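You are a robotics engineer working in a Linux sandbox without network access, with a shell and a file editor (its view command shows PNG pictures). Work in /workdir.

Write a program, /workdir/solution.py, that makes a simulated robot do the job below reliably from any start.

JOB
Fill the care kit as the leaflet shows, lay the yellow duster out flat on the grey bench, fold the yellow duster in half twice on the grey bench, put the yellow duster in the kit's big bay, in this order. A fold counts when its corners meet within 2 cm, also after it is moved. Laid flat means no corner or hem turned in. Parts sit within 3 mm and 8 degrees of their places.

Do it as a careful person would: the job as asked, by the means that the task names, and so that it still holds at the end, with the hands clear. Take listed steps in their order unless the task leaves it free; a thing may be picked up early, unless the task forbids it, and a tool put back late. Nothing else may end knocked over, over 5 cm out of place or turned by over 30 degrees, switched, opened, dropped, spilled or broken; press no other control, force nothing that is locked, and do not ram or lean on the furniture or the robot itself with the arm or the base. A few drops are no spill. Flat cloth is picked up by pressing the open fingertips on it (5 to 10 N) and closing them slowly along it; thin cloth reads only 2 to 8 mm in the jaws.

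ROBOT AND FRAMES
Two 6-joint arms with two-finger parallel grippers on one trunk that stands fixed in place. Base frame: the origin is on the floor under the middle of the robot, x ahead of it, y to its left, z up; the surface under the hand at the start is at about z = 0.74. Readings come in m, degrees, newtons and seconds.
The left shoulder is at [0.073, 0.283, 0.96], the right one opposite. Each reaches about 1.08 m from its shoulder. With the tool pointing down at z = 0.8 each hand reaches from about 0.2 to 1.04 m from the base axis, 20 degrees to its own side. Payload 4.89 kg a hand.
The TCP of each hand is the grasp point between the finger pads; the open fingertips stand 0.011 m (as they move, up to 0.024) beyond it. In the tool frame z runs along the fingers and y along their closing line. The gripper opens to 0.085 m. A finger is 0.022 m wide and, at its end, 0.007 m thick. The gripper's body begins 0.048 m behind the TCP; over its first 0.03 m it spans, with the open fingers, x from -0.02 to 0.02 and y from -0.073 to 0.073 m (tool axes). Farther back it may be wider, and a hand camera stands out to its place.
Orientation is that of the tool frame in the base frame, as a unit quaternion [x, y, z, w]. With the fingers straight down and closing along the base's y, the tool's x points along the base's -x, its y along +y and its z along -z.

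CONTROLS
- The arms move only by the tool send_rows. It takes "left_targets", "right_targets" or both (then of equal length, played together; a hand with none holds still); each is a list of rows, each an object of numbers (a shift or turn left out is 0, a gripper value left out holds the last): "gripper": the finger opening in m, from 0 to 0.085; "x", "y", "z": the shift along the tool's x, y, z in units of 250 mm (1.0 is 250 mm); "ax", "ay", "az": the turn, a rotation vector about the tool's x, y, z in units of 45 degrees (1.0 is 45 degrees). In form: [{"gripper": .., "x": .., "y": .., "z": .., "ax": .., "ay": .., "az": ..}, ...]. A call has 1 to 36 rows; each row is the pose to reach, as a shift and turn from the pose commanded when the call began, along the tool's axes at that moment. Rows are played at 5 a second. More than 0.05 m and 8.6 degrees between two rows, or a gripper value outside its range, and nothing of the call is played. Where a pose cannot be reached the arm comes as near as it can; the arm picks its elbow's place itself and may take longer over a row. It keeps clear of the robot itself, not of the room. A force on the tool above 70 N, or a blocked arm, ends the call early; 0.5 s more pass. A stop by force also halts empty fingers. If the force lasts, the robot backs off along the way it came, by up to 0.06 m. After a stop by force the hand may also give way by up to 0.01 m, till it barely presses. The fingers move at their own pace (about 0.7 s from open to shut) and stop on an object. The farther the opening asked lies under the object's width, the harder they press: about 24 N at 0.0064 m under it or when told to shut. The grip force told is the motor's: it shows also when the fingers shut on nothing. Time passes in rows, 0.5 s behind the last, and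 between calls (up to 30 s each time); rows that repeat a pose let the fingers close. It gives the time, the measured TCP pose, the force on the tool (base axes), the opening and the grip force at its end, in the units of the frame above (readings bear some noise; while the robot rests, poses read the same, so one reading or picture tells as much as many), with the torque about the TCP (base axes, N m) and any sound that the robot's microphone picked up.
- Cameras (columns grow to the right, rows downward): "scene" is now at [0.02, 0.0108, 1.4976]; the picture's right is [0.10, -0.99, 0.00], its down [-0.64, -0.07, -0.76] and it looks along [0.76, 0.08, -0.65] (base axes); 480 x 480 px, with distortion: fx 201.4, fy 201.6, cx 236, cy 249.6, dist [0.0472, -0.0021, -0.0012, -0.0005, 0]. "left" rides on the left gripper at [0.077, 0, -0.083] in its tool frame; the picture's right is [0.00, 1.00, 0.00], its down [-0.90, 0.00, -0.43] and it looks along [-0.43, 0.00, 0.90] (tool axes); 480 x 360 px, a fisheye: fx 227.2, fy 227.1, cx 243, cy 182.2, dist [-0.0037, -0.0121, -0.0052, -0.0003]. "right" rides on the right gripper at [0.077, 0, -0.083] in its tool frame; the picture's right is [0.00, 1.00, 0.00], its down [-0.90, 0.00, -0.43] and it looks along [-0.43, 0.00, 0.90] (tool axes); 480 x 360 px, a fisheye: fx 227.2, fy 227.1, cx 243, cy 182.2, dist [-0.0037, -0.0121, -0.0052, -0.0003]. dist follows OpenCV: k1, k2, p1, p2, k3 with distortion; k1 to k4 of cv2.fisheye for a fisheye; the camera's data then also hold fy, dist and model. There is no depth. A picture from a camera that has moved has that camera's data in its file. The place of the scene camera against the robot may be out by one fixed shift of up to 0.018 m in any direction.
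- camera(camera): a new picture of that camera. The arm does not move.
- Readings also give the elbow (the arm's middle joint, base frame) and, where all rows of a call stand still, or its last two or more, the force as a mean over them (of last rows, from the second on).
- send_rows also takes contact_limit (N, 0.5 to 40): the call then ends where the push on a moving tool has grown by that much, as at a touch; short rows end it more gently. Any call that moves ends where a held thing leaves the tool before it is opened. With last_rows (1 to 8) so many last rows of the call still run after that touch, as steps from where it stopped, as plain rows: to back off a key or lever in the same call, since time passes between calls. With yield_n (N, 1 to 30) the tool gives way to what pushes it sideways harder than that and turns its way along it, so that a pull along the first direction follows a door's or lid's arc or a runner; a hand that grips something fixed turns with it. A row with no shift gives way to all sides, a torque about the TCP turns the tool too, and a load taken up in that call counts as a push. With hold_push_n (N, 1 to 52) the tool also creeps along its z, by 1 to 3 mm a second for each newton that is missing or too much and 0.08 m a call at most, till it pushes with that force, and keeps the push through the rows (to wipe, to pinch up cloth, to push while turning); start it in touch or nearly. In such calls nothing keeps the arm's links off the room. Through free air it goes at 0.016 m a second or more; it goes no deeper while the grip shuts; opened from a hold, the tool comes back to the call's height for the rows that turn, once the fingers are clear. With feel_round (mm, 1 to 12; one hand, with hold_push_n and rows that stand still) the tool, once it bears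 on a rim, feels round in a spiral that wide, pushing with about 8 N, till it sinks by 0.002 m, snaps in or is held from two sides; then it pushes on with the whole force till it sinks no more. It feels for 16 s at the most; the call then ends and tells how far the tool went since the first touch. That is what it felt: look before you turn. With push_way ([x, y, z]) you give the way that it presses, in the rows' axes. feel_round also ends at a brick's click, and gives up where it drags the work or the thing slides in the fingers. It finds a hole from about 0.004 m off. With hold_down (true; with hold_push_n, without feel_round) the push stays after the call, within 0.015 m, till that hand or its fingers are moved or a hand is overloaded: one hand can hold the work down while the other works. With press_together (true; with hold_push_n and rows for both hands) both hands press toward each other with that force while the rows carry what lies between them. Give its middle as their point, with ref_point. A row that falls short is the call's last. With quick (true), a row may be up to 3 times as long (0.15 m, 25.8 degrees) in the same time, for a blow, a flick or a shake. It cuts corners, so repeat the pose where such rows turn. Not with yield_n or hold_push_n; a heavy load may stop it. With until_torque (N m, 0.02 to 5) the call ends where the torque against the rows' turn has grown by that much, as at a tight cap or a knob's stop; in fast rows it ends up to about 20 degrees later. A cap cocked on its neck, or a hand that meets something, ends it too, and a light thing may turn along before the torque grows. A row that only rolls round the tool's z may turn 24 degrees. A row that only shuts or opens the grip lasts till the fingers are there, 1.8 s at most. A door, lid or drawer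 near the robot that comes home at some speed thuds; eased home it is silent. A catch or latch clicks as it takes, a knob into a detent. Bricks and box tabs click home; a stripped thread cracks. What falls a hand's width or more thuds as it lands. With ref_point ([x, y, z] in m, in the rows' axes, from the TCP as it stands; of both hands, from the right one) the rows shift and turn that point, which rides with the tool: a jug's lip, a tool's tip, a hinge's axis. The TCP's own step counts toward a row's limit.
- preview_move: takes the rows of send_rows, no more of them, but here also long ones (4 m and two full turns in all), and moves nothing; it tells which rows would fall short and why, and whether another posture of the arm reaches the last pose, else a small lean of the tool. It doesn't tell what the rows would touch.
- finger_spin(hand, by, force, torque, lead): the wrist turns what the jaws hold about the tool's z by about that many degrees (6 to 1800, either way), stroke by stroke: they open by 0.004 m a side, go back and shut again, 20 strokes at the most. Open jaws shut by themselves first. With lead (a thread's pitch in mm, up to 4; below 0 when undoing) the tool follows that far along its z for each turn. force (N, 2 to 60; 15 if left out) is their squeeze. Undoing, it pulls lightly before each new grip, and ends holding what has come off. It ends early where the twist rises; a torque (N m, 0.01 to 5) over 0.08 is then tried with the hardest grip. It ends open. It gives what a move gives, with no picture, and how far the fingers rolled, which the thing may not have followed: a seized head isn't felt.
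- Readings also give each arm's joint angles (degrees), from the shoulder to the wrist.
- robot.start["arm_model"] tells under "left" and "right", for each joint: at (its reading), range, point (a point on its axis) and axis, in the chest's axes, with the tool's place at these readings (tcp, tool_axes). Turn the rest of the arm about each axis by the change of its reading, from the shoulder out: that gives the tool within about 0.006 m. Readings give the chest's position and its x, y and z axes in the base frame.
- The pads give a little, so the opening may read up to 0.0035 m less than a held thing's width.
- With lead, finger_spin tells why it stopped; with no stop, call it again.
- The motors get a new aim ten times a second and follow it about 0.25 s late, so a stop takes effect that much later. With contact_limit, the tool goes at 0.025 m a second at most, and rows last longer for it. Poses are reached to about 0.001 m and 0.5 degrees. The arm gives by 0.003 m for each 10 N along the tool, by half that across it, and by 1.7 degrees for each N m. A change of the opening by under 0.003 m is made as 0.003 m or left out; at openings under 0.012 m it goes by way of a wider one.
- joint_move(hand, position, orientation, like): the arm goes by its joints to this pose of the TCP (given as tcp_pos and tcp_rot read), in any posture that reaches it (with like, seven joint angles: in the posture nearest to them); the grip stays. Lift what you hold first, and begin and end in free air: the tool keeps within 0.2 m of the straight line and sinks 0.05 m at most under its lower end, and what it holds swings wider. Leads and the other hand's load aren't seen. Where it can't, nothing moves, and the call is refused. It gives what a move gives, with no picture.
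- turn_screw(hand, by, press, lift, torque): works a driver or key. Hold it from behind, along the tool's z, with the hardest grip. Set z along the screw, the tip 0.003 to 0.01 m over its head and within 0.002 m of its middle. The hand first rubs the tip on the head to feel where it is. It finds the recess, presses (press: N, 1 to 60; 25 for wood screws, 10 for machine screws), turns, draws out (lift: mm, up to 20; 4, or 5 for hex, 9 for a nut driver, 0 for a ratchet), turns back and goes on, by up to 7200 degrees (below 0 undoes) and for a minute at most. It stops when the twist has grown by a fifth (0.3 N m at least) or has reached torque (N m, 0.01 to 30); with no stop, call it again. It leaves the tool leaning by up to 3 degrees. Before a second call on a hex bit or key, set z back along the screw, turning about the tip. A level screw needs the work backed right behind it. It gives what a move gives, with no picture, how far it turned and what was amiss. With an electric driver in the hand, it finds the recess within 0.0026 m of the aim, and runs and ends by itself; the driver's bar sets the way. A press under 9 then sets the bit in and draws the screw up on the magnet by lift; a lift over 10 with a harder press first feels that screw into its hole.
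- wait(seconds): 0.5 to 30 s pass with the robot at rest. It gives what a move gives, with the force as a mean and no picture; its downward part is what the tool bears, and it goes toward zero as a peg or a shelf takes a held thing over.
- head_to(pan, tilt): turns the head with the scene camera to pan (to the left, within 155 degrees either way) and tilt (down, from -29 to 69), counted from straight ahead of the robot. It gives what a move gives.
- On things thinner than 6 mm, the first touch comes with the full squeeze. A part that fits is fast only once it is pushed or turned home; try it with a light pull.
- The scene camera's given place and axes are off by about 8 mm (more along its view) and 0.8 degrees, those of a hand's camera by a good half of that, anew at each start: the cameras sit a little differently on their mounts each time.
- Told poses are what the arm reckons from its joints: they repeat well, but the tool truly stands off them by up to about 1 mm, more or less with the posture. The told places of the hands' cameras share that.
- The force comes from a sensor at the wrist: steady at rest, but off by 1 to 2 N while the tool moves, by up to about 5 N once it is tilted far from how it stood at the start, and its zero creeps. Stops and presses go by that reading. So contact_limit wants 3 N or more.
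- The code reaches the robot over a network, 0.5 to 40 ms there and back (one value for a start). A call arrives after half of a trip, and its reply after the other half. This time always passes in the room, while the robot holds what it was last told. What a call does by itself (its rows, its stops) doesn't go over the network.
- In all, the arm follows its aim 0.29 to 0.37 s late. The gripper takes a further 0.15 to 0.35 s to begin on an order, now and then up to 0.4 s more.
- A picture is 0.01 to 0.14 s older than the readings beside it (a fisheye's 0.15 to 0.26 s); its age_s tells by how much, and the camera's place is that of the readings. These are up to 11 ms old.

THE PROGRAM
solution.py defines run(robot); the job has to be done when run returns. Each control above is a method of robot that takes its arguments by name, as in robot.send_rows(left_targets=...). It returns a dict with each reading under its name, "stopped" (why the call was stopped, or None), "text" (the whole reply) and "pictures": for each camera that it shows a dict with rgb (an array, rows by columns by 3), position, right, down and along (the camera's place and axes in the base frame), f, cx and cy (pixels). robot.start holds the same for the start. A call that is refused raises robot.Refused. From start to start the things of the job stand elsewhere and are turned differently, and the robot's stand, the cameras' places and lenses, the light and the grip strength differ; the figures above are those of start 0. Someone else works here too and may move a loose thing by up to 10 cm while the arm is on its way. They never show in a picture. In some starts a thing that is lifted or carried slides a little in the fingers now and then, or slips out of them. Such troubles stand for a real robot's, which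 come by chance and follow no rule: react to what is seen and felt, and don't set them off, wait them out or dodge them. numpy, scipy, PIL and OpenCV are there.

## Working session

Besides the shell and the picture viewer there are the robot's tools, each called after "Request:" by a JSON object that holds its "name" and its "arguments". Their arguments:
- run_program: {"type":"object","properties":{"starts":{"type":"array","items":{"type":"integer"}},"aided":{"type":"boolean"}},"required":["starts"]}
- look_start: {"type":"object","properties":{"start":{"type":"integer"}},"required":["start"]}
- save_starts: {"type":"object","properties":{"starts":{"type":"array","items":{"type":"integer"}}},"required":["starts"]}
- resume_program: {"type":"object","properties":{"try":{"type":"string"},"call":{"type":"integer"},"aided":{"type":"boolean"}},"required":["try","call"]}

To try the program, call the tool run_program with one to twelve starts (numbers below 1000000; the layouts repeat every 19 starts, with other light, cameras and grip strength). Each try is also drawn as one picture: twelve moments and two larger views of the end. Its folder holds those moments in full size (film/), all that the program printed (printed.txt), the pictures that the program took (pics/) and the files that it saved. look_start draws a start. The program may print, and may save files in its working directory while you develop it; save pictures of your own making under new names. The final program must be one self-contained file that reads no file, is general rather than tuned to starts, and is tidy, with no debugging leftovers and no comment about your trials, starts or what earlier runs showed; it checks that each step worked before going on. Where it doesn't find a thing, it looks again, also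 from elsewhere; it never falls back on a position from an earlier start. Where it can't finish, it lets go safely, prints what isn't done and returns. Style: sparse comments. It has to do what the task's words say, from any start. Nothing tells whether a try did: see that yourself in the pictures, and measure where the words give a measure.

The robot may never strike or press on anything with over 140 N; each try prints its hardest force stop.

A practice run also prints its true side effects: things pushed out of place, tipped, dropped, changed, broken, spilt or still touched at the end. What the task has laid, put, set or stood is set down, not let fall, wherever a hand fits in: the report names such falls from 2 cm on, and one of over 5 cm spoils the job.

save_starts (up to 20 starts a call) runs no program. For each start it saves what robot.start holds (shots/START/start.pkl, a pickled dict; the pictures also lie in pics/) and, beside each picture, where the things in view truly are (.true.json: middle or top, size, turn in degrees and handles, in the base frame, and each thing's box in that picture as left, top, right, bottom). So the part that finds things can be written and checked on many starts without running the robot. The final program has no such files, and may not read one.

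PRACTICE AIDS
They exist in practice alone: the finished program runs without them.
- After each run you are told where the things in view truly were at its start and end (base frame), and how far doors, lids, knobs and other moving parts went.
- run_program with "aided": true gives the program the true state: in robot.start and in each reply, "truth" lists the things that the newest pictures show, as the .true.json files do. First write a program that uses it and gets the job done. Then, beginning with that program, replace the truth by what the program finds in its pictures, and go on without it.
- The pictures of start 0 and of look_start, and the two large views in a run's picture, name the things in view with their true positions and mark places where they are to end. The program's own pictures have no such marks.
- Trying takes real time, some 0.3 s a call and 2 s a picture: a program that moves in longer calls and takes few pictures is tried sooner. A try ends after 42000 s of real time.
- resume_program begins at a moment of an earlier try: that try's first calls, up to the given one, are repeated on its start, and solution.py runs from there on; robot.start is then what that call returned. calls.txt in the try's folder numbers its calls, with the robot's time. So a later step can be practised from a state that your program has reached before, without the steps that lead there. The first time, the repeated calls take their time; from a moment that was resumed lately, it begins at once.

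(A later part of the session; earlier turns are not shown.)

```bash
cd /workdir && wc -l src/*.py dev/*.py && cat src/a_base.py
```

```text
   376 src/a_base.py
    79 src/b1_fit.py
   198 src/b2_parts.py
   118 src/b3_tray.py
   173 src/b4_scene.py
   354 src/b5_kit.py
    35 dev/c_old.py
    43 dev/dbg.py
    14 dev/ds.py
    66 dev/exp1.py
    17 dev/exp10.py
     3 dev/exp11.py
     6 dev/exp12.py
    25 dev/exp2.py
    51 dev/exp3.py
    24 dev/exp4.py
    50 dev/exp5.py
    43 dev/exp6.py
    67 dev/exp7.py
    44 dev/exp8.py
    52 dev/exp9.py
    37 dev/expc.py
    34 dev/kitlog.py
    22 dev/ks.py
   115 dev/lib0.py
    38 dev/off.py
     6 dev/pic.py
    50 dev/plan.py
    17 dev/sheet.py
    12 dev/t.py
     7 dev/tr.py
  2176 total
"""Fills the care kit, then spreads the duster, folds it twice and lays it in the big bay."""
import itertools

import cv2
import numpy as np
from scipy.optimize import least_squares
from scipy.spatial.transform import Rotation

BENCH = 0.74
UP = np.array([0.0, 0.0, 1.0])
OPEN = 0.085
CORNERS = np.array(list(itertools.product((-1, 1), repeat=3)))


class Trouble(Exception):
    """A step did not go as planned."""


class Lost(Exception):
    """A thing of the job cannot be found any more."""


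# ---------------------------------------------------------------- geometry

def unit(v):
    v = np.asarray(v, float)
    return v / (np.linalg.norm(v, axis=-1, keepdims=True) + 1e-12)


def norm(v):
    return np.linalg.norm(v, axis=-1)


def at(xy, z):
    return np.array([xy[0], xy[1], z], float)


def heading(v):
    return float(np.degrees(np.arctan2(v[1], v[0])))


def toward(degrees):
    return np.array([np.cos(np.radians(degrees)), np.sin(np.radians(degrees)), 0.0])


def wrap(degrees, period=360):
    return (degrees + period / 2) % period - period / 2


def turn(axis, degrees):
    return Rotation.from_rotvec(unit(axis) * np.radians(degrees)).as_matrix()


def rotvec(R):
    return Rotation.from_matrix(R).as_rotvec()


def down(yaw=0.0, pitch=0.0):
    """Tool pointing down; at yaw 0 it closes along y, and pitch tips the fingers away from the camera."""
    return turn(UP, yaw) @ turn([0, 1, 0], 180 - pitch)


def fingertip(opening):
    """How far the fingertips stand beyond the TCP."""
    return 0.0571 * np.sqrt(1 - ((opening / 2 - 0.0048) / 0.0571) ** 2) - 0.0322


def hand_boxes(opening):
    """Boxes (middles, half sizes) that fill the gripper, in the tool frame."""
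    half, tip = opening / 2, fingertip(opening)
    finger = [(0.011, half, half + 0.0075, tip - 0.038, tip),
              (0.011, half, half + 0.015, tip - 0.045, tip - 0.018),
              (0.02, half - 0.004, half + 0.031, tip - 0.075, tip - 0.04),
              (0.02, 0, 0.05 + 0.55 * half, -0.11, -0.062)]
    boxes = [([-x, a, near], [x, b, far]) for x, *ys, near, far in finger for a, b in (ys, (-ys[1], -ys[0]))]
    boxes += [([-0.032, -0.04, -0.1], [0.032, 0.04, -0.07]), ([-0.045, -0.045, -0.3], [0.045, 0.045, -0.1]),
              ([0.03, -0.025, -0.125], [0.1, 0.025, -0.07])]
    low, high = np.array(boxes).transpose(1, 0, 2)
    return (low + high) / 2, (high - low) / 2


# ---------------------------------------------------------------- cameras

# From shade to glare: the logarithms of brightness, red over green and green over blue, against the bench's grey.
COLOURS = {
    "cream": [(0.25, 0.08, 0.2), (0.55, 0.04, 0.13), (0.8, -0.03, 0.03), (1.15, -0.06, -0.02)],
    "white": [(0.4, 0.05, 0.06), (0.7, -0.06, -0.06), (1.1, -0.1, -0.07)],
    "orange": [(-0.9, 0.66, 0.75), (-0.2, 0.5, 1.15), (0.15, 0.33, 1.02), (0.5, 0.12, 0.62), (0.7, 0.07, 0.5)],
    "brown": [(-1.3, 0.34, 0.28), (-0.6, 0.58, 0.44), (0.15, 0.34, 0.38)],
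    "black": [(-1.7, 0.07, 0.03), (-0.8, 0.12, 0.05), (-0.35, 0.12, 0.05)],
    "tan": [(-0.7, 0.35, 0.33), (-0.1, 0.27, 0.4), (0.3, 0.18, 0.33), (0.6, 0.07, 0.21)],
    "steel": [(-0.5, 0.04, 0.08), (0.35, 0.04, 0.09)],
    "bristle": [(-1.4, 0.1, 0.07), (-0.5, 0.17, 0.13), (0.15, 0.12, 0.13)],
    "green": [(-0.9, -0.6, 0.42), (-0.1, -0.86, 0.42), (0.3, -0.5, 0.23), (0.7, -0.2, 0.06)],
    "olive": [(-0.9, 0.06, 0.2), (0.05, 0.03, 0.19)],
    "red": [(-0.9, 1, 0.17), (-0.3, 1.25, 0.2), (0.15, 0.68, 0.11), (0.55, 0.27, 0)],
    "amber": [(-0.8, 0.66, 0.5), (-0.3, 0.6, 0.9), (0.1, 0.38, 0.85), (0.45, 0.17, 0.33)],
    "grey": [(-0.9, 0, 0), (0.3, 0, 0)],
}


def pick(image, uv):
    """The image's values at these pixels; 0 outside it."""
    flat = np.asarray(uv, np.float32).reshape(-1, 2)
    padded = np.resize(flat, (len(flat) // 1024 + 1, 1024, 2)) if len(flat) else np.zeros((1, 1, 2), np.float32)
    values = cv2.remap(image, padded, None, cv2.INTER_LINEAR).reshape(-1, *image.shape[2:])
    return values[:len(flat)].reshape(*np.shape(uv)[:-1], *image.shape[2:])


class View:
    """A picture of a hand's fisheye camera; mount is a correction of the camera's place, in its own axes."""

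    def __init__(self, picture, hand, mount):
        self.rgb = np.asarray(picture["rgb"])
        u, _, v = np.linalg.svd(np.array([picture["right"], picture["down"], picture["along"]], float).T)
        self.told = np.array(picture["position"], float), u @ v
        self.focal = np.array([picture["f"], picture["fy"]])
        self.middle = np.array([picture["cx"], picture["cy"]])
        self.k = np.array(picture["dist"], float)
        self.hand = hand
        self.remount(mount)
        self.clear = self.unhidden()
        self.colour = self.balanced()
        self.tint = np.log(self.colour + 0.12) @ np.float32([[1 / 3, 1, 0], [1 / 3, -1, 1], [1 / 3, 0, -1]])
        self.matches = {}

    def unhidden(self):
        """1 where the picture shows the room, 0 on the gripper and at the rim."""
        p, R, opening = self.hand
        clear = np.zeros(self.rgb.shape[:2], np.uint8)
        cv2.circle(clear, tuple(self.middle.astype(int).tolist()), int(self.focal[0]), 1, -1)
        for middle, size in list(zip(*hand_boxes(opening)))[:-2]:
            box = p + (middle + CORNERS * (size + 0.002)) @ R.T
            cv2.fillConvexPoly(clear, cv2.convexHull(self.project(box).astype(np.int32)), 0)
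        clear[[0, -1]] = clear[:, [0, -1]] = 0
        return cv2.erode(clear, np.ones((3, 3))).astype(np.float32)

    def balanced(self):
        """The picture in units of the bench's grey."""
        rgb = self.rgb.astype(np.float32)
        pixels = cv2.blur(rgb, (5, 5))[self.clear > 0][::7]
        pixels = pixels[(pixels.max(1) > 35) & (pixels.max(1) < 190)] + 1
        grey = np.ones(3)
        for tolerance in (0.25, 0.15, 0.1):
            tint = pixels / grey
            spread = np.ptp(tint, axis=1) / tint.max(1)
            grey = np.median(pixels[spread <= max(tolerance, np.percentile(spread, 5))], 0)
        return (rgb / grey).astype(np.float32)

    def match(self, name):
        """Near 1 where the picture has this colour."""
        if name not in self.matches:
            scale = np.float32([0.16, 0.05, 0.06]) + np.float32([0, 0.1, 0.12]) * np.abs(COLOURS[name]).max(0)
            keys, tint = np.float32(COLOURS[name] / scale), np.float32(self.tint / scale)
            far = np.inf
            for a, b in zip(keys, keys[1:]):
                share = np.clip((tint - a) @ (b - a) / ((b - a) @ (b - a)), 0, 1)
                far = np.minimum(far, ((tint - a - share[..., None] * (b - a)) ** 2).sum(-1))
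            self.matches[name] = np.exp(-0.5 * far)
        return self.matches[name]

    def yellow(self):
        """From 0 to 1 as a pixel goes from the bench's, the wood's or a part's colour to the duster's."""
        _, red, yellow = np.moveaxis(cv2.GaussianBlur(self.tint, (0, 0), 0.7), -1, 0)
        return np.clip((yellow - 2 * red - 0.12) / 0.2, 0, 1) * (red > -0.25)

    def remount(self, mount):
        p, R = self.told
        self.p = p + R @ mount[:3]
        self.R = R @ Rotation.from_rotvec(mount[3:]).as_matrix()

    def project(self, points):
        q = (np.asarray(points, float) - self.p) @ self.R
        r = norm(q[..., :2]) + 1e-12
        angle = np.minimum(np.arctan2(r, q[..., 2]), 1.5)
        bent = angle * np.polyval([*self.k[::-1], 1], angle ** 2)
        return q[..., :2] * (bent / r)[..., None] * self.focal + self.middle

    def sample(self, image, points):
        return pick(image, self.project(points))


class Grid:
    """A level raster: rows run along x, columns along y."""

    def __init__(self, low, high, cell):
        self.low, self.cell = np.array(low[:2], float), cell
        self.shape = tuple(np.ceil((np.array(high[:2]) - self.low) / cell).astype(int))
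        self.xy = self.low + cell * np.stack(np.indices(self.shape), -1)

    def points(self, z):
        return np.dstack([self.xy, np.full(self.shape, z)])

    def place(self, index):
        return self.low + self.cell * np.asarray(index, float)

    def mosaic(self, views, images, z=BENCH):
        """The images laid on this level, each where its camera is the nearest; and how well a cell is seen."""
        points = self.points(z)
        weights = np.array([(view.sample(view.clear, points) > 0.99) * (0.4 / norm(points - view.p)) ** 8
                            for view in views])
        total = sum(w * view.sample(image, points) for w, view, image in zip(weights, views, images))
        return total / (weights.sum(0) + 1e-9), weights.sum(0)

    def peaks(self, score, count, apart):
        score, found = score.copy(), []
        while len(found) < count and score.max() > 0:
            found.append(self.place(np.unravel_index(np.argmax(score), score.shape)))
            score[norm(self.xy - found[-1]) < apart] = 0
        return found


# ---------------------------------------------------------------- arms

class Arm:
    def __init__(self, side, start):
        self.side = side
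        model = start["arm_model"][side]
        joints = np.array(model["point"])
        normal = np.array(model["axis"][1])
        planar = joints - np.outer(joints @ normal, normal)
        self.base = joints[0] + np.array(start["chest position"])
        self.links = norm(planar[3] - planar[1]), norm(planar[4] - planar[3])
        self.span = sum(self.links)
        along = np.array(model["axis"][6])
        self.wrist = abs((joints[6] - joints[5]) @ model["axis"][5])
        self.offset = (np.array(model["tcp"]) - joints[0]) @ normal
        self.length = abs((np.array(model["tcp"]) - joints[5]) @ along)
        self.sign = np.sign(self.base[1])
        self.parked = at([0.42, 0.38 if self.sign > 0 else -0.68], 1.02), down()
        self.mount = np.zeros(6)
        self.grip = OPEN
        self.read(start)
        self.p, self.R = self.tcp, self.axes

    def read(self, reply):
        self.tcp = np.array(reply[self.side + "_tcp_pos"], float)
        self.axes = Rotation.from_quat(reply[self.side + "_tcp_rot"]).as_matrix()
        self.force = np.array(reply.get(self.side + "_mean force", reply[self.side + "_contact_force"]), float)
        self.width = float(reply[self.side + "_gripper_width"])

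    def wrist_joints(self, p, R):
        """Where the wrist's last and first joint are for this pose, and the normal of the arm's plane."""
        last = p - R[:, 2] * self.length
        d = last - self.base
        normal = toward(heading(d) + 90 - np.degrees(np.arcsin(np.clip(self.offset / norm(d[:2]), -1, 1))))
        return last, last - self.wrist * unit(np.cross(R[:, 2], normal)) - self.offset * normal, normal

    def reaches(self, p, R, spare=0.015):
        _, first, normal = self.wrist_joints(p, R)
        return (0.22 < norm(first - self.base) < self.span - spare and abs(R[:, 2] @ normal) < 0.92
                and abs(self.roll(p, R)) < 168)

    def roll(self, p, R):
        normal = self.wrist_joints(p, R)[2]
        return heading([normal @ R[:, 1], -normal @ R[:, 0]])

    def between(self, start, goal):
        """The turn that it takes, and the poses on the way; the wrist rolls the way that its range allows."""
        (p, R), (q, S) = start[:2], goal[:2]
        axis = np.cross(R[:, 2], S[:, 2])
        tilt = heading([R[:, 2] @ S[:, 2], norm(axis)])
        spin = heading((S[:, 0] @ turn(axis, tilt) @ R)[:2])
        spin += 360 * round((self.roll(p, R) - self.roll(q, S) - spin) / 360)
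        return np.hypot(tilt, spin), lambda s: (p + s * (q - p), turn(axis, s * tilt) @ R @ turn(UP, s * spin))

    def leaning(self, p, R, spare=0.02):
        """R, tipped away from the shoulder as far as it takes to reach p."""
        axis = np.cross(p - self.base, UP)
        for degrees in range(0, 65, 2):
            if norm(self.wrist_joints(p, turn(axis, degrees) @ R)[1] - self.base) < self.span - spare:
                break
        return turn(axis, degrees) @ R

    def balls(self, p, R):
        """Balls (middle, radius) that fill the arm at this pose."""
        last, first, normal = self.wrist_joints(p, R)
        side = np.sign(self.offset) * normal
        upper, fore = self.links
        d = min(norm(first - self.base), self.span)
        ahead = (upper ** 2 - fore ** 2 + d ** 2) / (2 * d)
        way = unit(first - self.base)
        elbow = self.base + ahead * way + np.sqrt(max(upper ** 2 - ahead ** 2, 0)) * unit(UP - way * way[2])
        knee = first + self.offset * normal
        x, y, z = R.T
        limbs = [(self.base + 0.138 * side, elbow + 0.138 * side, 0.065), (elbow, elbow + 0.16 * side, 0.065),
                 (elbow, first, 0.045), (first - 0.02 * side, knee, 0.042),
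                 (knee + 0.02 * unit(knee - last), last, 0.042), (last - 0.02 * z, p - 0.1 * z, 0.042),
                 (p - 0.06 * z - 0.055 * y, p - 0.06 * z + 0.055 * y, 0.02), (p - 0.083 * z + 0.075 * x, p - 0.1 * z, 0.025),
                 (p - 0.06 * z, p + 0.01 * z, 0.018)]
        return (np.concatenate([np.linspace(a, b, 9) for a, b, _ in limbs]),
                np.repeat([radius for *_, radius in limbs], 9))

    def row(self, p, R, grip):
        shift = self.R.T @ (p - self.p) / 0.25
        spin = np.degrees(rotvec(self.R.T @ R)) / 45
        return dict(zip(("x", "y", "z", "ax", "ay", "az", "gripper"), map(float, [*shift, *spin, grip])))


class Rig:
    """Both arms and the cameras, in base coordinates."""

    def __init__(self, robot):
        self.robot = robot
        self.left, self.right = Arm("left", robot.start), Arm("right", robot.start)
        self.arms = self.left, self.right

    def other(self, arm):
        return self.right if arm is self.left else self.left

    def gap(self, poses):
        """The room between the arms at these poses; an arm left out stays where it is."""
        (a, ra), (b, rb) = (arm.balls(*poses.get(arm, (arm.p, arm.R))[:2]) for arm in self.arms)
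        return (norm(a[:, None] - b) - ra[:, None] - rb).min()

    def allows(self, arm, p, R, spare=0.008):
        """Whether the arm can take this pose while the other one is parked."""
        other = self.other(arm)
        return arm.reaches(p, R, spare) and self.gap({arm: (p, R), other: other.parked}) > 0.08

    def play(self, rows, **options):
        """Plays rows of (place, axes, opening) for each arm; tells why they were stopped, if they were."""
        count = len(next(iter(rows.values())))
        for first in range(0, count, 36):
            part = {arm: r[first:first + 36] for arm, r in rows.items()}
            targets = {arm.side + "_targets": [arm.row(*row) for row in r] for arm, r in part.items()}
            reply = self.robot.send_rows(**targets, **options)
            stopped = reply["stopped"]
            for arm in self.arms:
                arm.read(reply)
            for arm, r in part.items():
                arm.p, arm.R, arm.grip = r[-1]
                astray = norm(arm.tcp - arm.p) > 0.012 or norm(rotvec(arm.R.T @ arm.axes)) > 0.08
                rested = len(r) > 2 and norm(r[-1][0] - r[-3][0]) < 1e-6 and norm(arm.force) < 4
                if stopped or astray or rested or "hold_push_n" in options:
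                    arm.p, arm.R = arm.tcp, arm.axes
                if astray and not options:
                    stopped = stopped or "the %s hand fell short" % arm.side
            if stopped:
                return stopped
        return None

    def move(self, routes, speed=0.2, rest=0, **options):
        """Leads each arm through its waypoints (place, axes, opening); what is left out stays as it is."""
        last = {arm: (arm.p, arm.R, arm.grip) for arm in routes}
        rows = {arm: [] for arm in routes}
        for k in range(max(map(len, routes.values()))):
            goal = {}
            for arm, route in routes.items():
                given = (*route[k], None, None)[:3] if k < len(route) else (None,) * 3
                goal[arm] = tuple(old if new is None else new for old, new in zip(last[arm], given))
            ways = {arm: arm.between(last[arm], goal[arm]) for arm in routes}
            steps = max(max(5 * norm(goal[arm][0] - last[arm][0]) / speed, ways[arm][0] / 8) for arm in routes)
            steps = max(1, int(np.ceil(steps - 1e-6)))
            for arm in routes:
                rows[arm] += [(*ways[arm][1](s), goal[arm][2]) for s in np.arange(1, steps + 1) / steps]
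            last = goal
        stopped = self.play({arm: r + r[-1:] * rest for arm, r in rows.items()}, **options)
        if stopped and not options:
            raise Trouble(stopped)
        return stopped

    def go(self, arm, p=None, R=None, grip=None, **options):
        return self.move({arm: [(p, R, grip)]}, **options)

    def settle(self, *arms):
        """Rests, then takes the measured poses as the commanded ones."""
        reply = self.robot.wait(seconds=0.5)
        for arm in self.arms:
            arm.read(reply)
        for arm in arms:
            arm.p, arm.R = arm.tcp, arm.axes

    def look(self, arm):
        reply = self.robot.camera(camera=arm.side)
        return View(reply["pictures"][arm.side], (arm.tcp, arm.axes, arm.width), arm.mount)
```

```bash
cd /workdir && cat src/b5_kit.py
```

```text
# ---------------------------------------------------------------- filling the kit

# The width that the jaws meet, and the heights on the part where its fingertips end from above and cross it aslant.
HOLDS = {"stick": (0.0156, 0.04, 0.052), "brush": (0.0288, 0.056, 0.066), "tin": (0.05, 0.021, 0.026),
         "bottle": (0.034, 0.032, 0.042)}


def aligning(a, b):
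    """The least turn that takes direction a to b."""
    return turn(np.cross(a, b), heading([a @ b, norm(np.cross(a, b))]))


class Grasp:
    """A way to take a part: the hand's axes, and how far the fingertips pass the axis at some height on it."""

    def __init__(self, arm, part, R, height, past, play):
        self.arm, self.R, self.height, self.past = arm, R, height, past
        self.width = HOLDS[part.name.split()[-1]][0]
        self.opening = min(OPEN, self.width + 2 * play)
        self.aim(part)

    def aim(self, part):
        self.part = part
        crossing = part.p + part.axis * (self.height - part.height / 2)
        self.p = crossing + self.R[:, 2] * (self.past - fingertip(self.width))

    def after(self, p, spin):
        """The hand's pose that has turned the part by spin and brought its middle to p."""
        return p + spin @ (self.p - self.part.p), spin @ self.R


class Kit:
    def __init__(self, scene):
        self.scene, self.rig = scene, scene.rig
        self.held = self.last = None

    def fill(self):
        for _ in range(3):
            for name in HOLES:
                if not self.is_home(name):
                    self.bring_home(name)
            if self.inspect():
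                return
        raise Trouble("not all parts sit in the kit")

    def is_home(self, name):
        part = self.scene.parts.get(name)
        if part is None:
            return False
        off = part.p - self.scene.tray.seated(name).p
        return norm(off[:2]) < 0.003 and -0.007 < off[2] < 0.003 and part.axis[2] > 0.993

    def inspect(self):
        """Looks at the tray anew, and at each part in its hole."""
        scene = self.scene
        holes = scene.tray.place((0.08, 0), BENCH)
        views = scene.views(self.rig.left, [(holes, 60, 0.15), (holes, -60, 0.15), (holes + [0.03, 0, 0], 0, 0.15)])
        self.follow_tray(views)
        for name in HOLES:
            if name not in scene.parts or scene.tray.outside(scene.parts[name].p) == 0:
                self.check_hole(name, views)
        return all(map(self.is_home, HOLES))

    def check_hole(self, name, views):
        scene = self.scene
        part = scene.tray.seated(name)
        part.allow(0.002, 0.003, 0.04)
        scene.parts.pop(name, None)
        if part.shows(views, [scene.tray, *scene.others(name)]):
            scene.parts[name] = part

    def follow_tray(self, views, others=()):
        """Fits the tray to these views, finding it anew if it was moved; tells how far it went."""
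        scene, old = self.scene, self.scene.tray
        home = [name for name in HOLES if self.is_home(name)]
        tray = Tray(old.p, heading(old.R[:, 0]))
        fit([tray], views, [*others, *map(old.seated, home)], (0.003, 0.002, 0.001, 0.001))
        if tray.sharp < 0.6:
            tray = Tray.find(views, Grid(old.p - 0.35, old.p + 0.35, 0.004), others)
            if tray is None or tray.sharp < 0.55:
                raise Trouble("the tray is not in sight")
        scene.tray = tray
        scene.parts.update({name: tray.seated(name) for name in home})
        return norm(tray.p - old.p)

    def bring_home(self, name):
        scene = self.scene
        self.last = scene.board.p
        for _ in range(14):
            try:
                if name not in scene.parts:
                    self.seek(name, self.last)
                if self.is_home(name):
                    return
                self.last = scene.parts[name].p
                scene.update(name)
                self.advance(scene.parts[name])
            except Trouble as trouble:
                print("%s: %s" % (name, trouble))
                if self.held:
                    self.abandon()
                scene.parts.pop(name, None)
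            scene.update()
        raise Trouble("the %s is not in the kit" % name)

    def seek(self, name, last):
        """Looks for a part: first where it was last, then all over the bench."""
        scene = self.scene
        if scene.tray.outside(last) < 0.03:
            self.inspect()
        sweep = [at([scene.front + x, y], 0) for x in (0.13, 0.35) for y in scene.end - np.arange(0.15, 1.2, 0.25)]
        for place in (last, *sorted(sweep, key=lambda p: norm(p[:2] - last[:2]))):
            if name in scene.parts:
                break
            views = scene.views(scene.nearest(place), [(place - [0.02, 0, 0], 0, 0.23), (place - [0, 0.03, 0], 70, 0.2),
                                                       (place + [0, 0.03, 0], -70, 0.2)])
            grid = Grid([max(place[0] - 0.25, scene.front - 0.03), place[1] - 0.25], place + 0.25, 0.003)
            for level, aslant in (BENCH + 0.004, False), (Tray.top, False), (BENCH + 0.004, True):
                found = search(name, views, grid, scene.others(name), level, aslant)
                if found and found[0].mark > SURE:
                    scene.seat(found[0])
                    found[0].settle(views, [scene.tray, *scene.others(name)], (0.002, 0.001))
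                    scene.parts[name] = found[0]
                    break
        if name not in scene.parts:
            raise Lost("the %s is nowhere to be seen" % name)

    def advance(self, part):
        """One carry: into its hole if the left hand can do that, else to where and how it serves better."""
        direct = part.axis[2] > 0.998 and self.choose_direct(part)
        if direct:
            self.take(direct[0])
            return self.insert(direct[1])
        for upright in [True] if part.axis[2] > 0.7 else [True, False] if part.axis[2] > -0.7 else [False]:
            plan = self.choose_stage(part, upright)
            if plan:
                self.take(plan[0])
                return self.set_down(*plan[1:])
        raise Trouble("no hand can take it")

    def grasps(self, part, arms):
        """The ways to take the part where it is, the best first."""
        _, tips, crossing = HOLDS[part.name.split()[-1]]
        level = float(self.scene.level(part.rims()).max())
        options = []
        if abs(part.axis[2]) > 0.7:
            upright = part.axis[2] > 0
            pitches = (-45,) if not upright else (0, 15) if part.name == "brush" else (0, 15, 30)
            for yaw, pitch in itertools.product(range(-180, 180, 15), pitches):
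                R = aligning(UP, part.axis * np.sign(part.axis[2])) @ down(yaw, pitch)
                options.append((R, tips + 0.0003 * pitch if upright else crossing, 0, 0.0003 * pitch + 2e-5 * abs(yaw)))
        else:
            for lean, side in itertools.product((0, 42, 52), (0, 180)):
                R = turn(np.cross(UP, part.axis), lean) @ down(heading(part.axis) + side)
                sin, cos = np.sin(np.radians(lean)), np.cos(np.radians(lean))
                past = min(0.014, (min(part.p[2] - level, part.radius) - 0.002 - 0.011 * sin) / cos)
                options.append((R, crossing, past, 0))
        grasps = []
        for arm, (R, height, past, cost) in itertools.product(arms, options):
            for play in 0.012, 0.008, 0.005:
                grasp = Grasp(arm, part, R, height, past, play)
                if not (arm.reaches(grasp.p, R) and self.rig.allows(arm, grasp.p - 0.04 * R[:, 2], R)):
                    break
                around, below = self.scene.room(arm, grasp.p, R, grasp.opening)
                if around > 0.002 and below > 0.001:
                    grasp.worth = min(around, 0.02) + play - cost
                    grasps.append(grasp)
                    break
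        return sorted(grasps, key=lambda grasp: -grasp.worth)

    def choose(self, grasps, place, axis):
        """The best grasp, and the turn to go with it, that bring the part to this place and axis."""
        best = None
        for grasp in grasps[:8]:
            arm = grasp.arm
            tipped = aligning(grasp.part.axis, axis)
            for yaw in range(-180, 180, 15) if axis[2] else [0]:
                spin = turn(UP, yaw) @ tipped
                p, R = grasp.after(place, spin)
                worth = grasp.worth - 6e-5 * abs(arm.roll(p, R)) - 1e-5 * abs(yaw)
                if R[2, 2] > -0.6 or best and worth + 0.02 < best[0]:
                    continue
                if arm.reaches(p + 0.03 * UP, R, 0.008) and self.rig.allows(arm, p - 0.04 * R[:, 2], R):
                    around, below = self.scene.room(arm, p, R, grasp.width + 0.016)
                    worth += min(around, 0.02)
                    if around > 0.004 and below > 0.002 and (not best or worth > best[0]):
                        best = worth, grasp, spin, place
        return best and best[1:]

    def choose_direct(self, part):
        return self.choose(self.grasps(part, [self.rig.left]), self.scene.tray.seated(part.name).p, UP)

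    def free_spots(self, part, margin):
        """Level places with room for the part, within the left hand's reach; the handiest first."""
        scene = self.scene
        xy = Grid([scene.front + 0.05, -0.4], [scene.front + 0.42, 0.5], 0.015).xy.reshape(-1, 2)
        xy = xy[np.ptp(scene.level(xy[:, None] + margin * ring(1, 0.5)[:, :2]), axis=1) == 0]
        xy = xy[(scene.level(xy) < Tray.top) & (norm(xy - self.rig.left.base[:2]) < 0.88)]
        free = np.array([norm(scene.cloud[:, :2] - spot).min() for spot in xy])
        cost = (norm(xy - part.p[:2]) + norm(xy - scene.tray.place(HOLES[part.name], 0)[:2])
                - 6 * np.minimum(free, 0.08) + 0.1 * (scene.level(xy) == Board.top))
        spots = []
        for k in np.argsort(cost):
            if free[k] > margin and all(norm(xy[k] - spot[:2]) > 0.045 for spot in spots):
                spots.append(at(xy[k], scene.level(xy[k])))
        return spots[:12]

    def choose_stage(self, part, upright):
        """A plan to put the part down, upright or lying, where the next carry will work."""
        spots = self.free_spots(part, 0.012 + (part.radius if upright else 0.05))
        grasps = [self.grasps(part, [arm]) for arm in self.rig.arms]
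        ways = [UP] if upright else [toward(way) for way in (90, -90, 135, -135, 180, 45, -45)]
        for spot, way, own in itertools.product(spots, ways, grasps):
            standing = spot + UP * part.height / 2
            later = Part(part.name, standing if upright else spot + UP * part.radius, way)
            plan = self.choose(own, later.p, way)
            if plan and (self.choose_direct(later) if upright else
                         any(self.choose(self.grasps(later, [arm]), standing, UP) for arm in self.rig.arms)):
                return plan
        return None

    def take(self, grasp):
        scene, rig, arm, name = self.scene, self.rig, grasp.arm, grasp.part.name
        others = [scene.tray, *scene.others(name)]
        back = grasp.R[:, 2] * (0.045 if grasp.part.radius > 0.02 else 0.07)
        scene.update()
        scene.travel(arm, grasp.p - back, arm.leaning(grasp.p - back, grasp.R, 0.008), OPEN)
        scene.update(name)
        views = []
        for opening in OPEN, grasp.opening, grasp.opening:
            views.append(rig.look(arm))
            part = grasp.part.moved(0)
            part.slack = grasp.part.slack
            scene.seat(part)
            if not part.shows(views, others) or not part.moved(0).shows(views[-1:], others):
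                raise Trouble("it is not where it was")
            grasp.aim(part)
            if opening == OPEN:
                rig.go(arm, grasp.p - 0.6 * back, grasp.R, grasp.opening, rest=1)
            if norm(grasp.p - arm.p) < 0.0012:
                break
            self.held = grasp
            if rig.go(arm, grasp.p, rest=2, contact_limit=6):
                raise Trouble("the hand touched something on its way to it")
        self.held = grasp
        rig.go(arm, grip=max(grasp.width - 0.007, 0), rest=1)
        if not -0.006 < arm.width - grasp.width < 0.003:
            raise Trouble("the jaws did not close on it")
        grasp.p, grasp.R = arm.tcp, arm.axes
        grasp.part.p -= grasp.R[:, 1] * ((grasp.part.p - grasp.p) @ grasp.R[:, 1])
        del scene.parts[name]
        rig.go(arm, arm.p + 0.012 * UP, speed=0.06)

    def carried(self):
        """The held part, where the hand has it now."""
        grasp, arm = self.held, self.held.arm
        spin = arm.R @ grasp.R.T
        return grasp.part.moved(arm.p + spin @ (grasp.part.p - grasp.p) - grasp.part.p, spin)

    def check_hold(self):
        """Looks at the part in the hand, and notes how it has slid."""
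        grasp, arm = self.held, self.held.arm
        view = self.rig.look(arm)
        arm.p, arm.R = arm.tcp, arm.axes
        if arm.width < grasp.width - 0.008:
            raise Trouble("it slipped out of the hand")
        return view

    def lower(self, depth, limit=3.5):
        """Goes down until the part bears on something; tells whether it does."""
        arm = self.held.arm
        stopped = self.rig.go(arm, arm.p - depth * UP, speed=0.008, contact_limit=limit)
        if stopped and arm.width < self.held.width - 0.008:
            raise Trouble("it slipped out of the hand")
        return bool(stopped)

    def set_down(self, spin, place):
        scene, grasp, arm = self.scene, self.held, self.held.arm
        axis = spin @ grasp.part.axis
        axis = UP if axis[2] > 0.7 else unit(at(axis, 0))
        p, R = grasp.after(place + 0.014 * UP, spin)
        scene.travel(arm, p, R, held=self.carried())
        self.check_hold()
        part = self.carried()
        p, R = grasp.after(place, aligning(part.axis, axis) @ arm.R @ grasp.R.T)
        if self.rig.go(arm, p + 0.004 * UP, R, contact_limit=4) or not self.lower(0.016):
            print("%s: it did not touch down where expected" % part.name)
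        self.let_go()

    def insert(self, spin):
        scene, grasp, arm = self.scene, self.held, self.held.arm
        name, depth = grasp.part.name, Tray.top - FLOOR
        for radius in 4, 6, 9, 9:
            scene.travel(arm, *grasp.after(scene.tray.seated(name).p + (depth + 0.016) * UP, spin), held=self.carried())
            went = self.follow_tray([self.check_hold()], [self.carried()])
            scene.update(name)
            spin = aligning(self.carried().axis, UP) @ arm.R @ grasp.R.T
            if went < 0.01 and self.enter(*grasp.after(scene.tray.seated(name).p + depth * UP, spin), radius):
                break
        else:
            print("%s: it does not find its hole" % name)
            return self.set_aside()
        self.let_go()
        view = self.rig.look(arm)
        self.follow_tray([view])
        self.check_hole(name, [view])
        if not self.is_home(name):
            self.inspect()

    def enter(self, p, R, radius):
        """Feels the part into the hole, on whose rim it stands at this pose, and pushes it to the floor."""
        rig, arm, depth = self.rig, self.held.arm, Tray.top - FLOOR
        downward = (R.T @ -UP).tolist()
        if rig.go(arm, p + 0.003 * UP, R, rest=2, contact_limit=4) or self.lower(0.011):
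            rim = min(arm.tcp[2], p[2] + 0.012)
            rig.play({arm: [(arm.p, arm.R, arm.grip)] * 4}, hold_push_n=10, feel_round=radius, push_way=downward)
            if arm.tcp[2] > max(rim, p[2]) - 0.005:
                rig.go(arm, at(arm.p, max(rim, p[2]) + 0.012))
                return False
        self.lower(max(arm.p[2] - p[2] + depth, 0) + 0.005, 7)
        if arm.tcp[2] - p[2] + depth > 0.002:
            rig.play({arm: [(arm.p, arm.R, arm.grip)] * 10}, hold_push_n=20, push_way=downward)
        return True

    def set_aside(self):
        grasp = self.held
        for spot in self.free_spots(self.carried(), 0.012 + grasp.part.radius):
            plan = self.choose([grasp], spot + UP * grasp.part.height / 2, UP)
            if plan:
                return self.set_down(*plan[1:])
        raise Trouble("there is no room to set it aside")

    def let_go(self):
        grasp, arm = self.held, self.held.arm
        self.rig.settle(arm)
        self.rig.go(arm, arm.p + UP * np.clip(0.0003 * arm.force[2] - 0.0003, 0, 0.005))
        part = self.carried()
        self.rig.go(arm, grip=min(OPEN, grasp.width + 0.016), rest=1)
        self.held, self.last = None, part.p
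        self.scene.seat(part)
        self.scene.parts[part.name] = part
        p = arm.p - arm.R[:, 2] * (0.04 if part.radius > 0.02 else 0.062)
        self.rig.move({arm: [(arm.p - 0.03 * arm.R[:, 2],), (p, arm.leaning(p, arm.R, 0.008)), (None, None, OPEN)]},
                      speed=0.1, rest=1)

    def abandon(self):
        """Puts down whatever is still in the hand, and backs away."""
        grasp, arm = self.held, self.held.arm
        self.rig.settle(arm)
        if arm.grip < grasp.width and arm.width > grasp.width - 0.008:
            self.lower(np.clip(self.carried().rims()[:, 2].min() - BENCH + 0.01, 0.005, 0.2))
        self.let_go()
```

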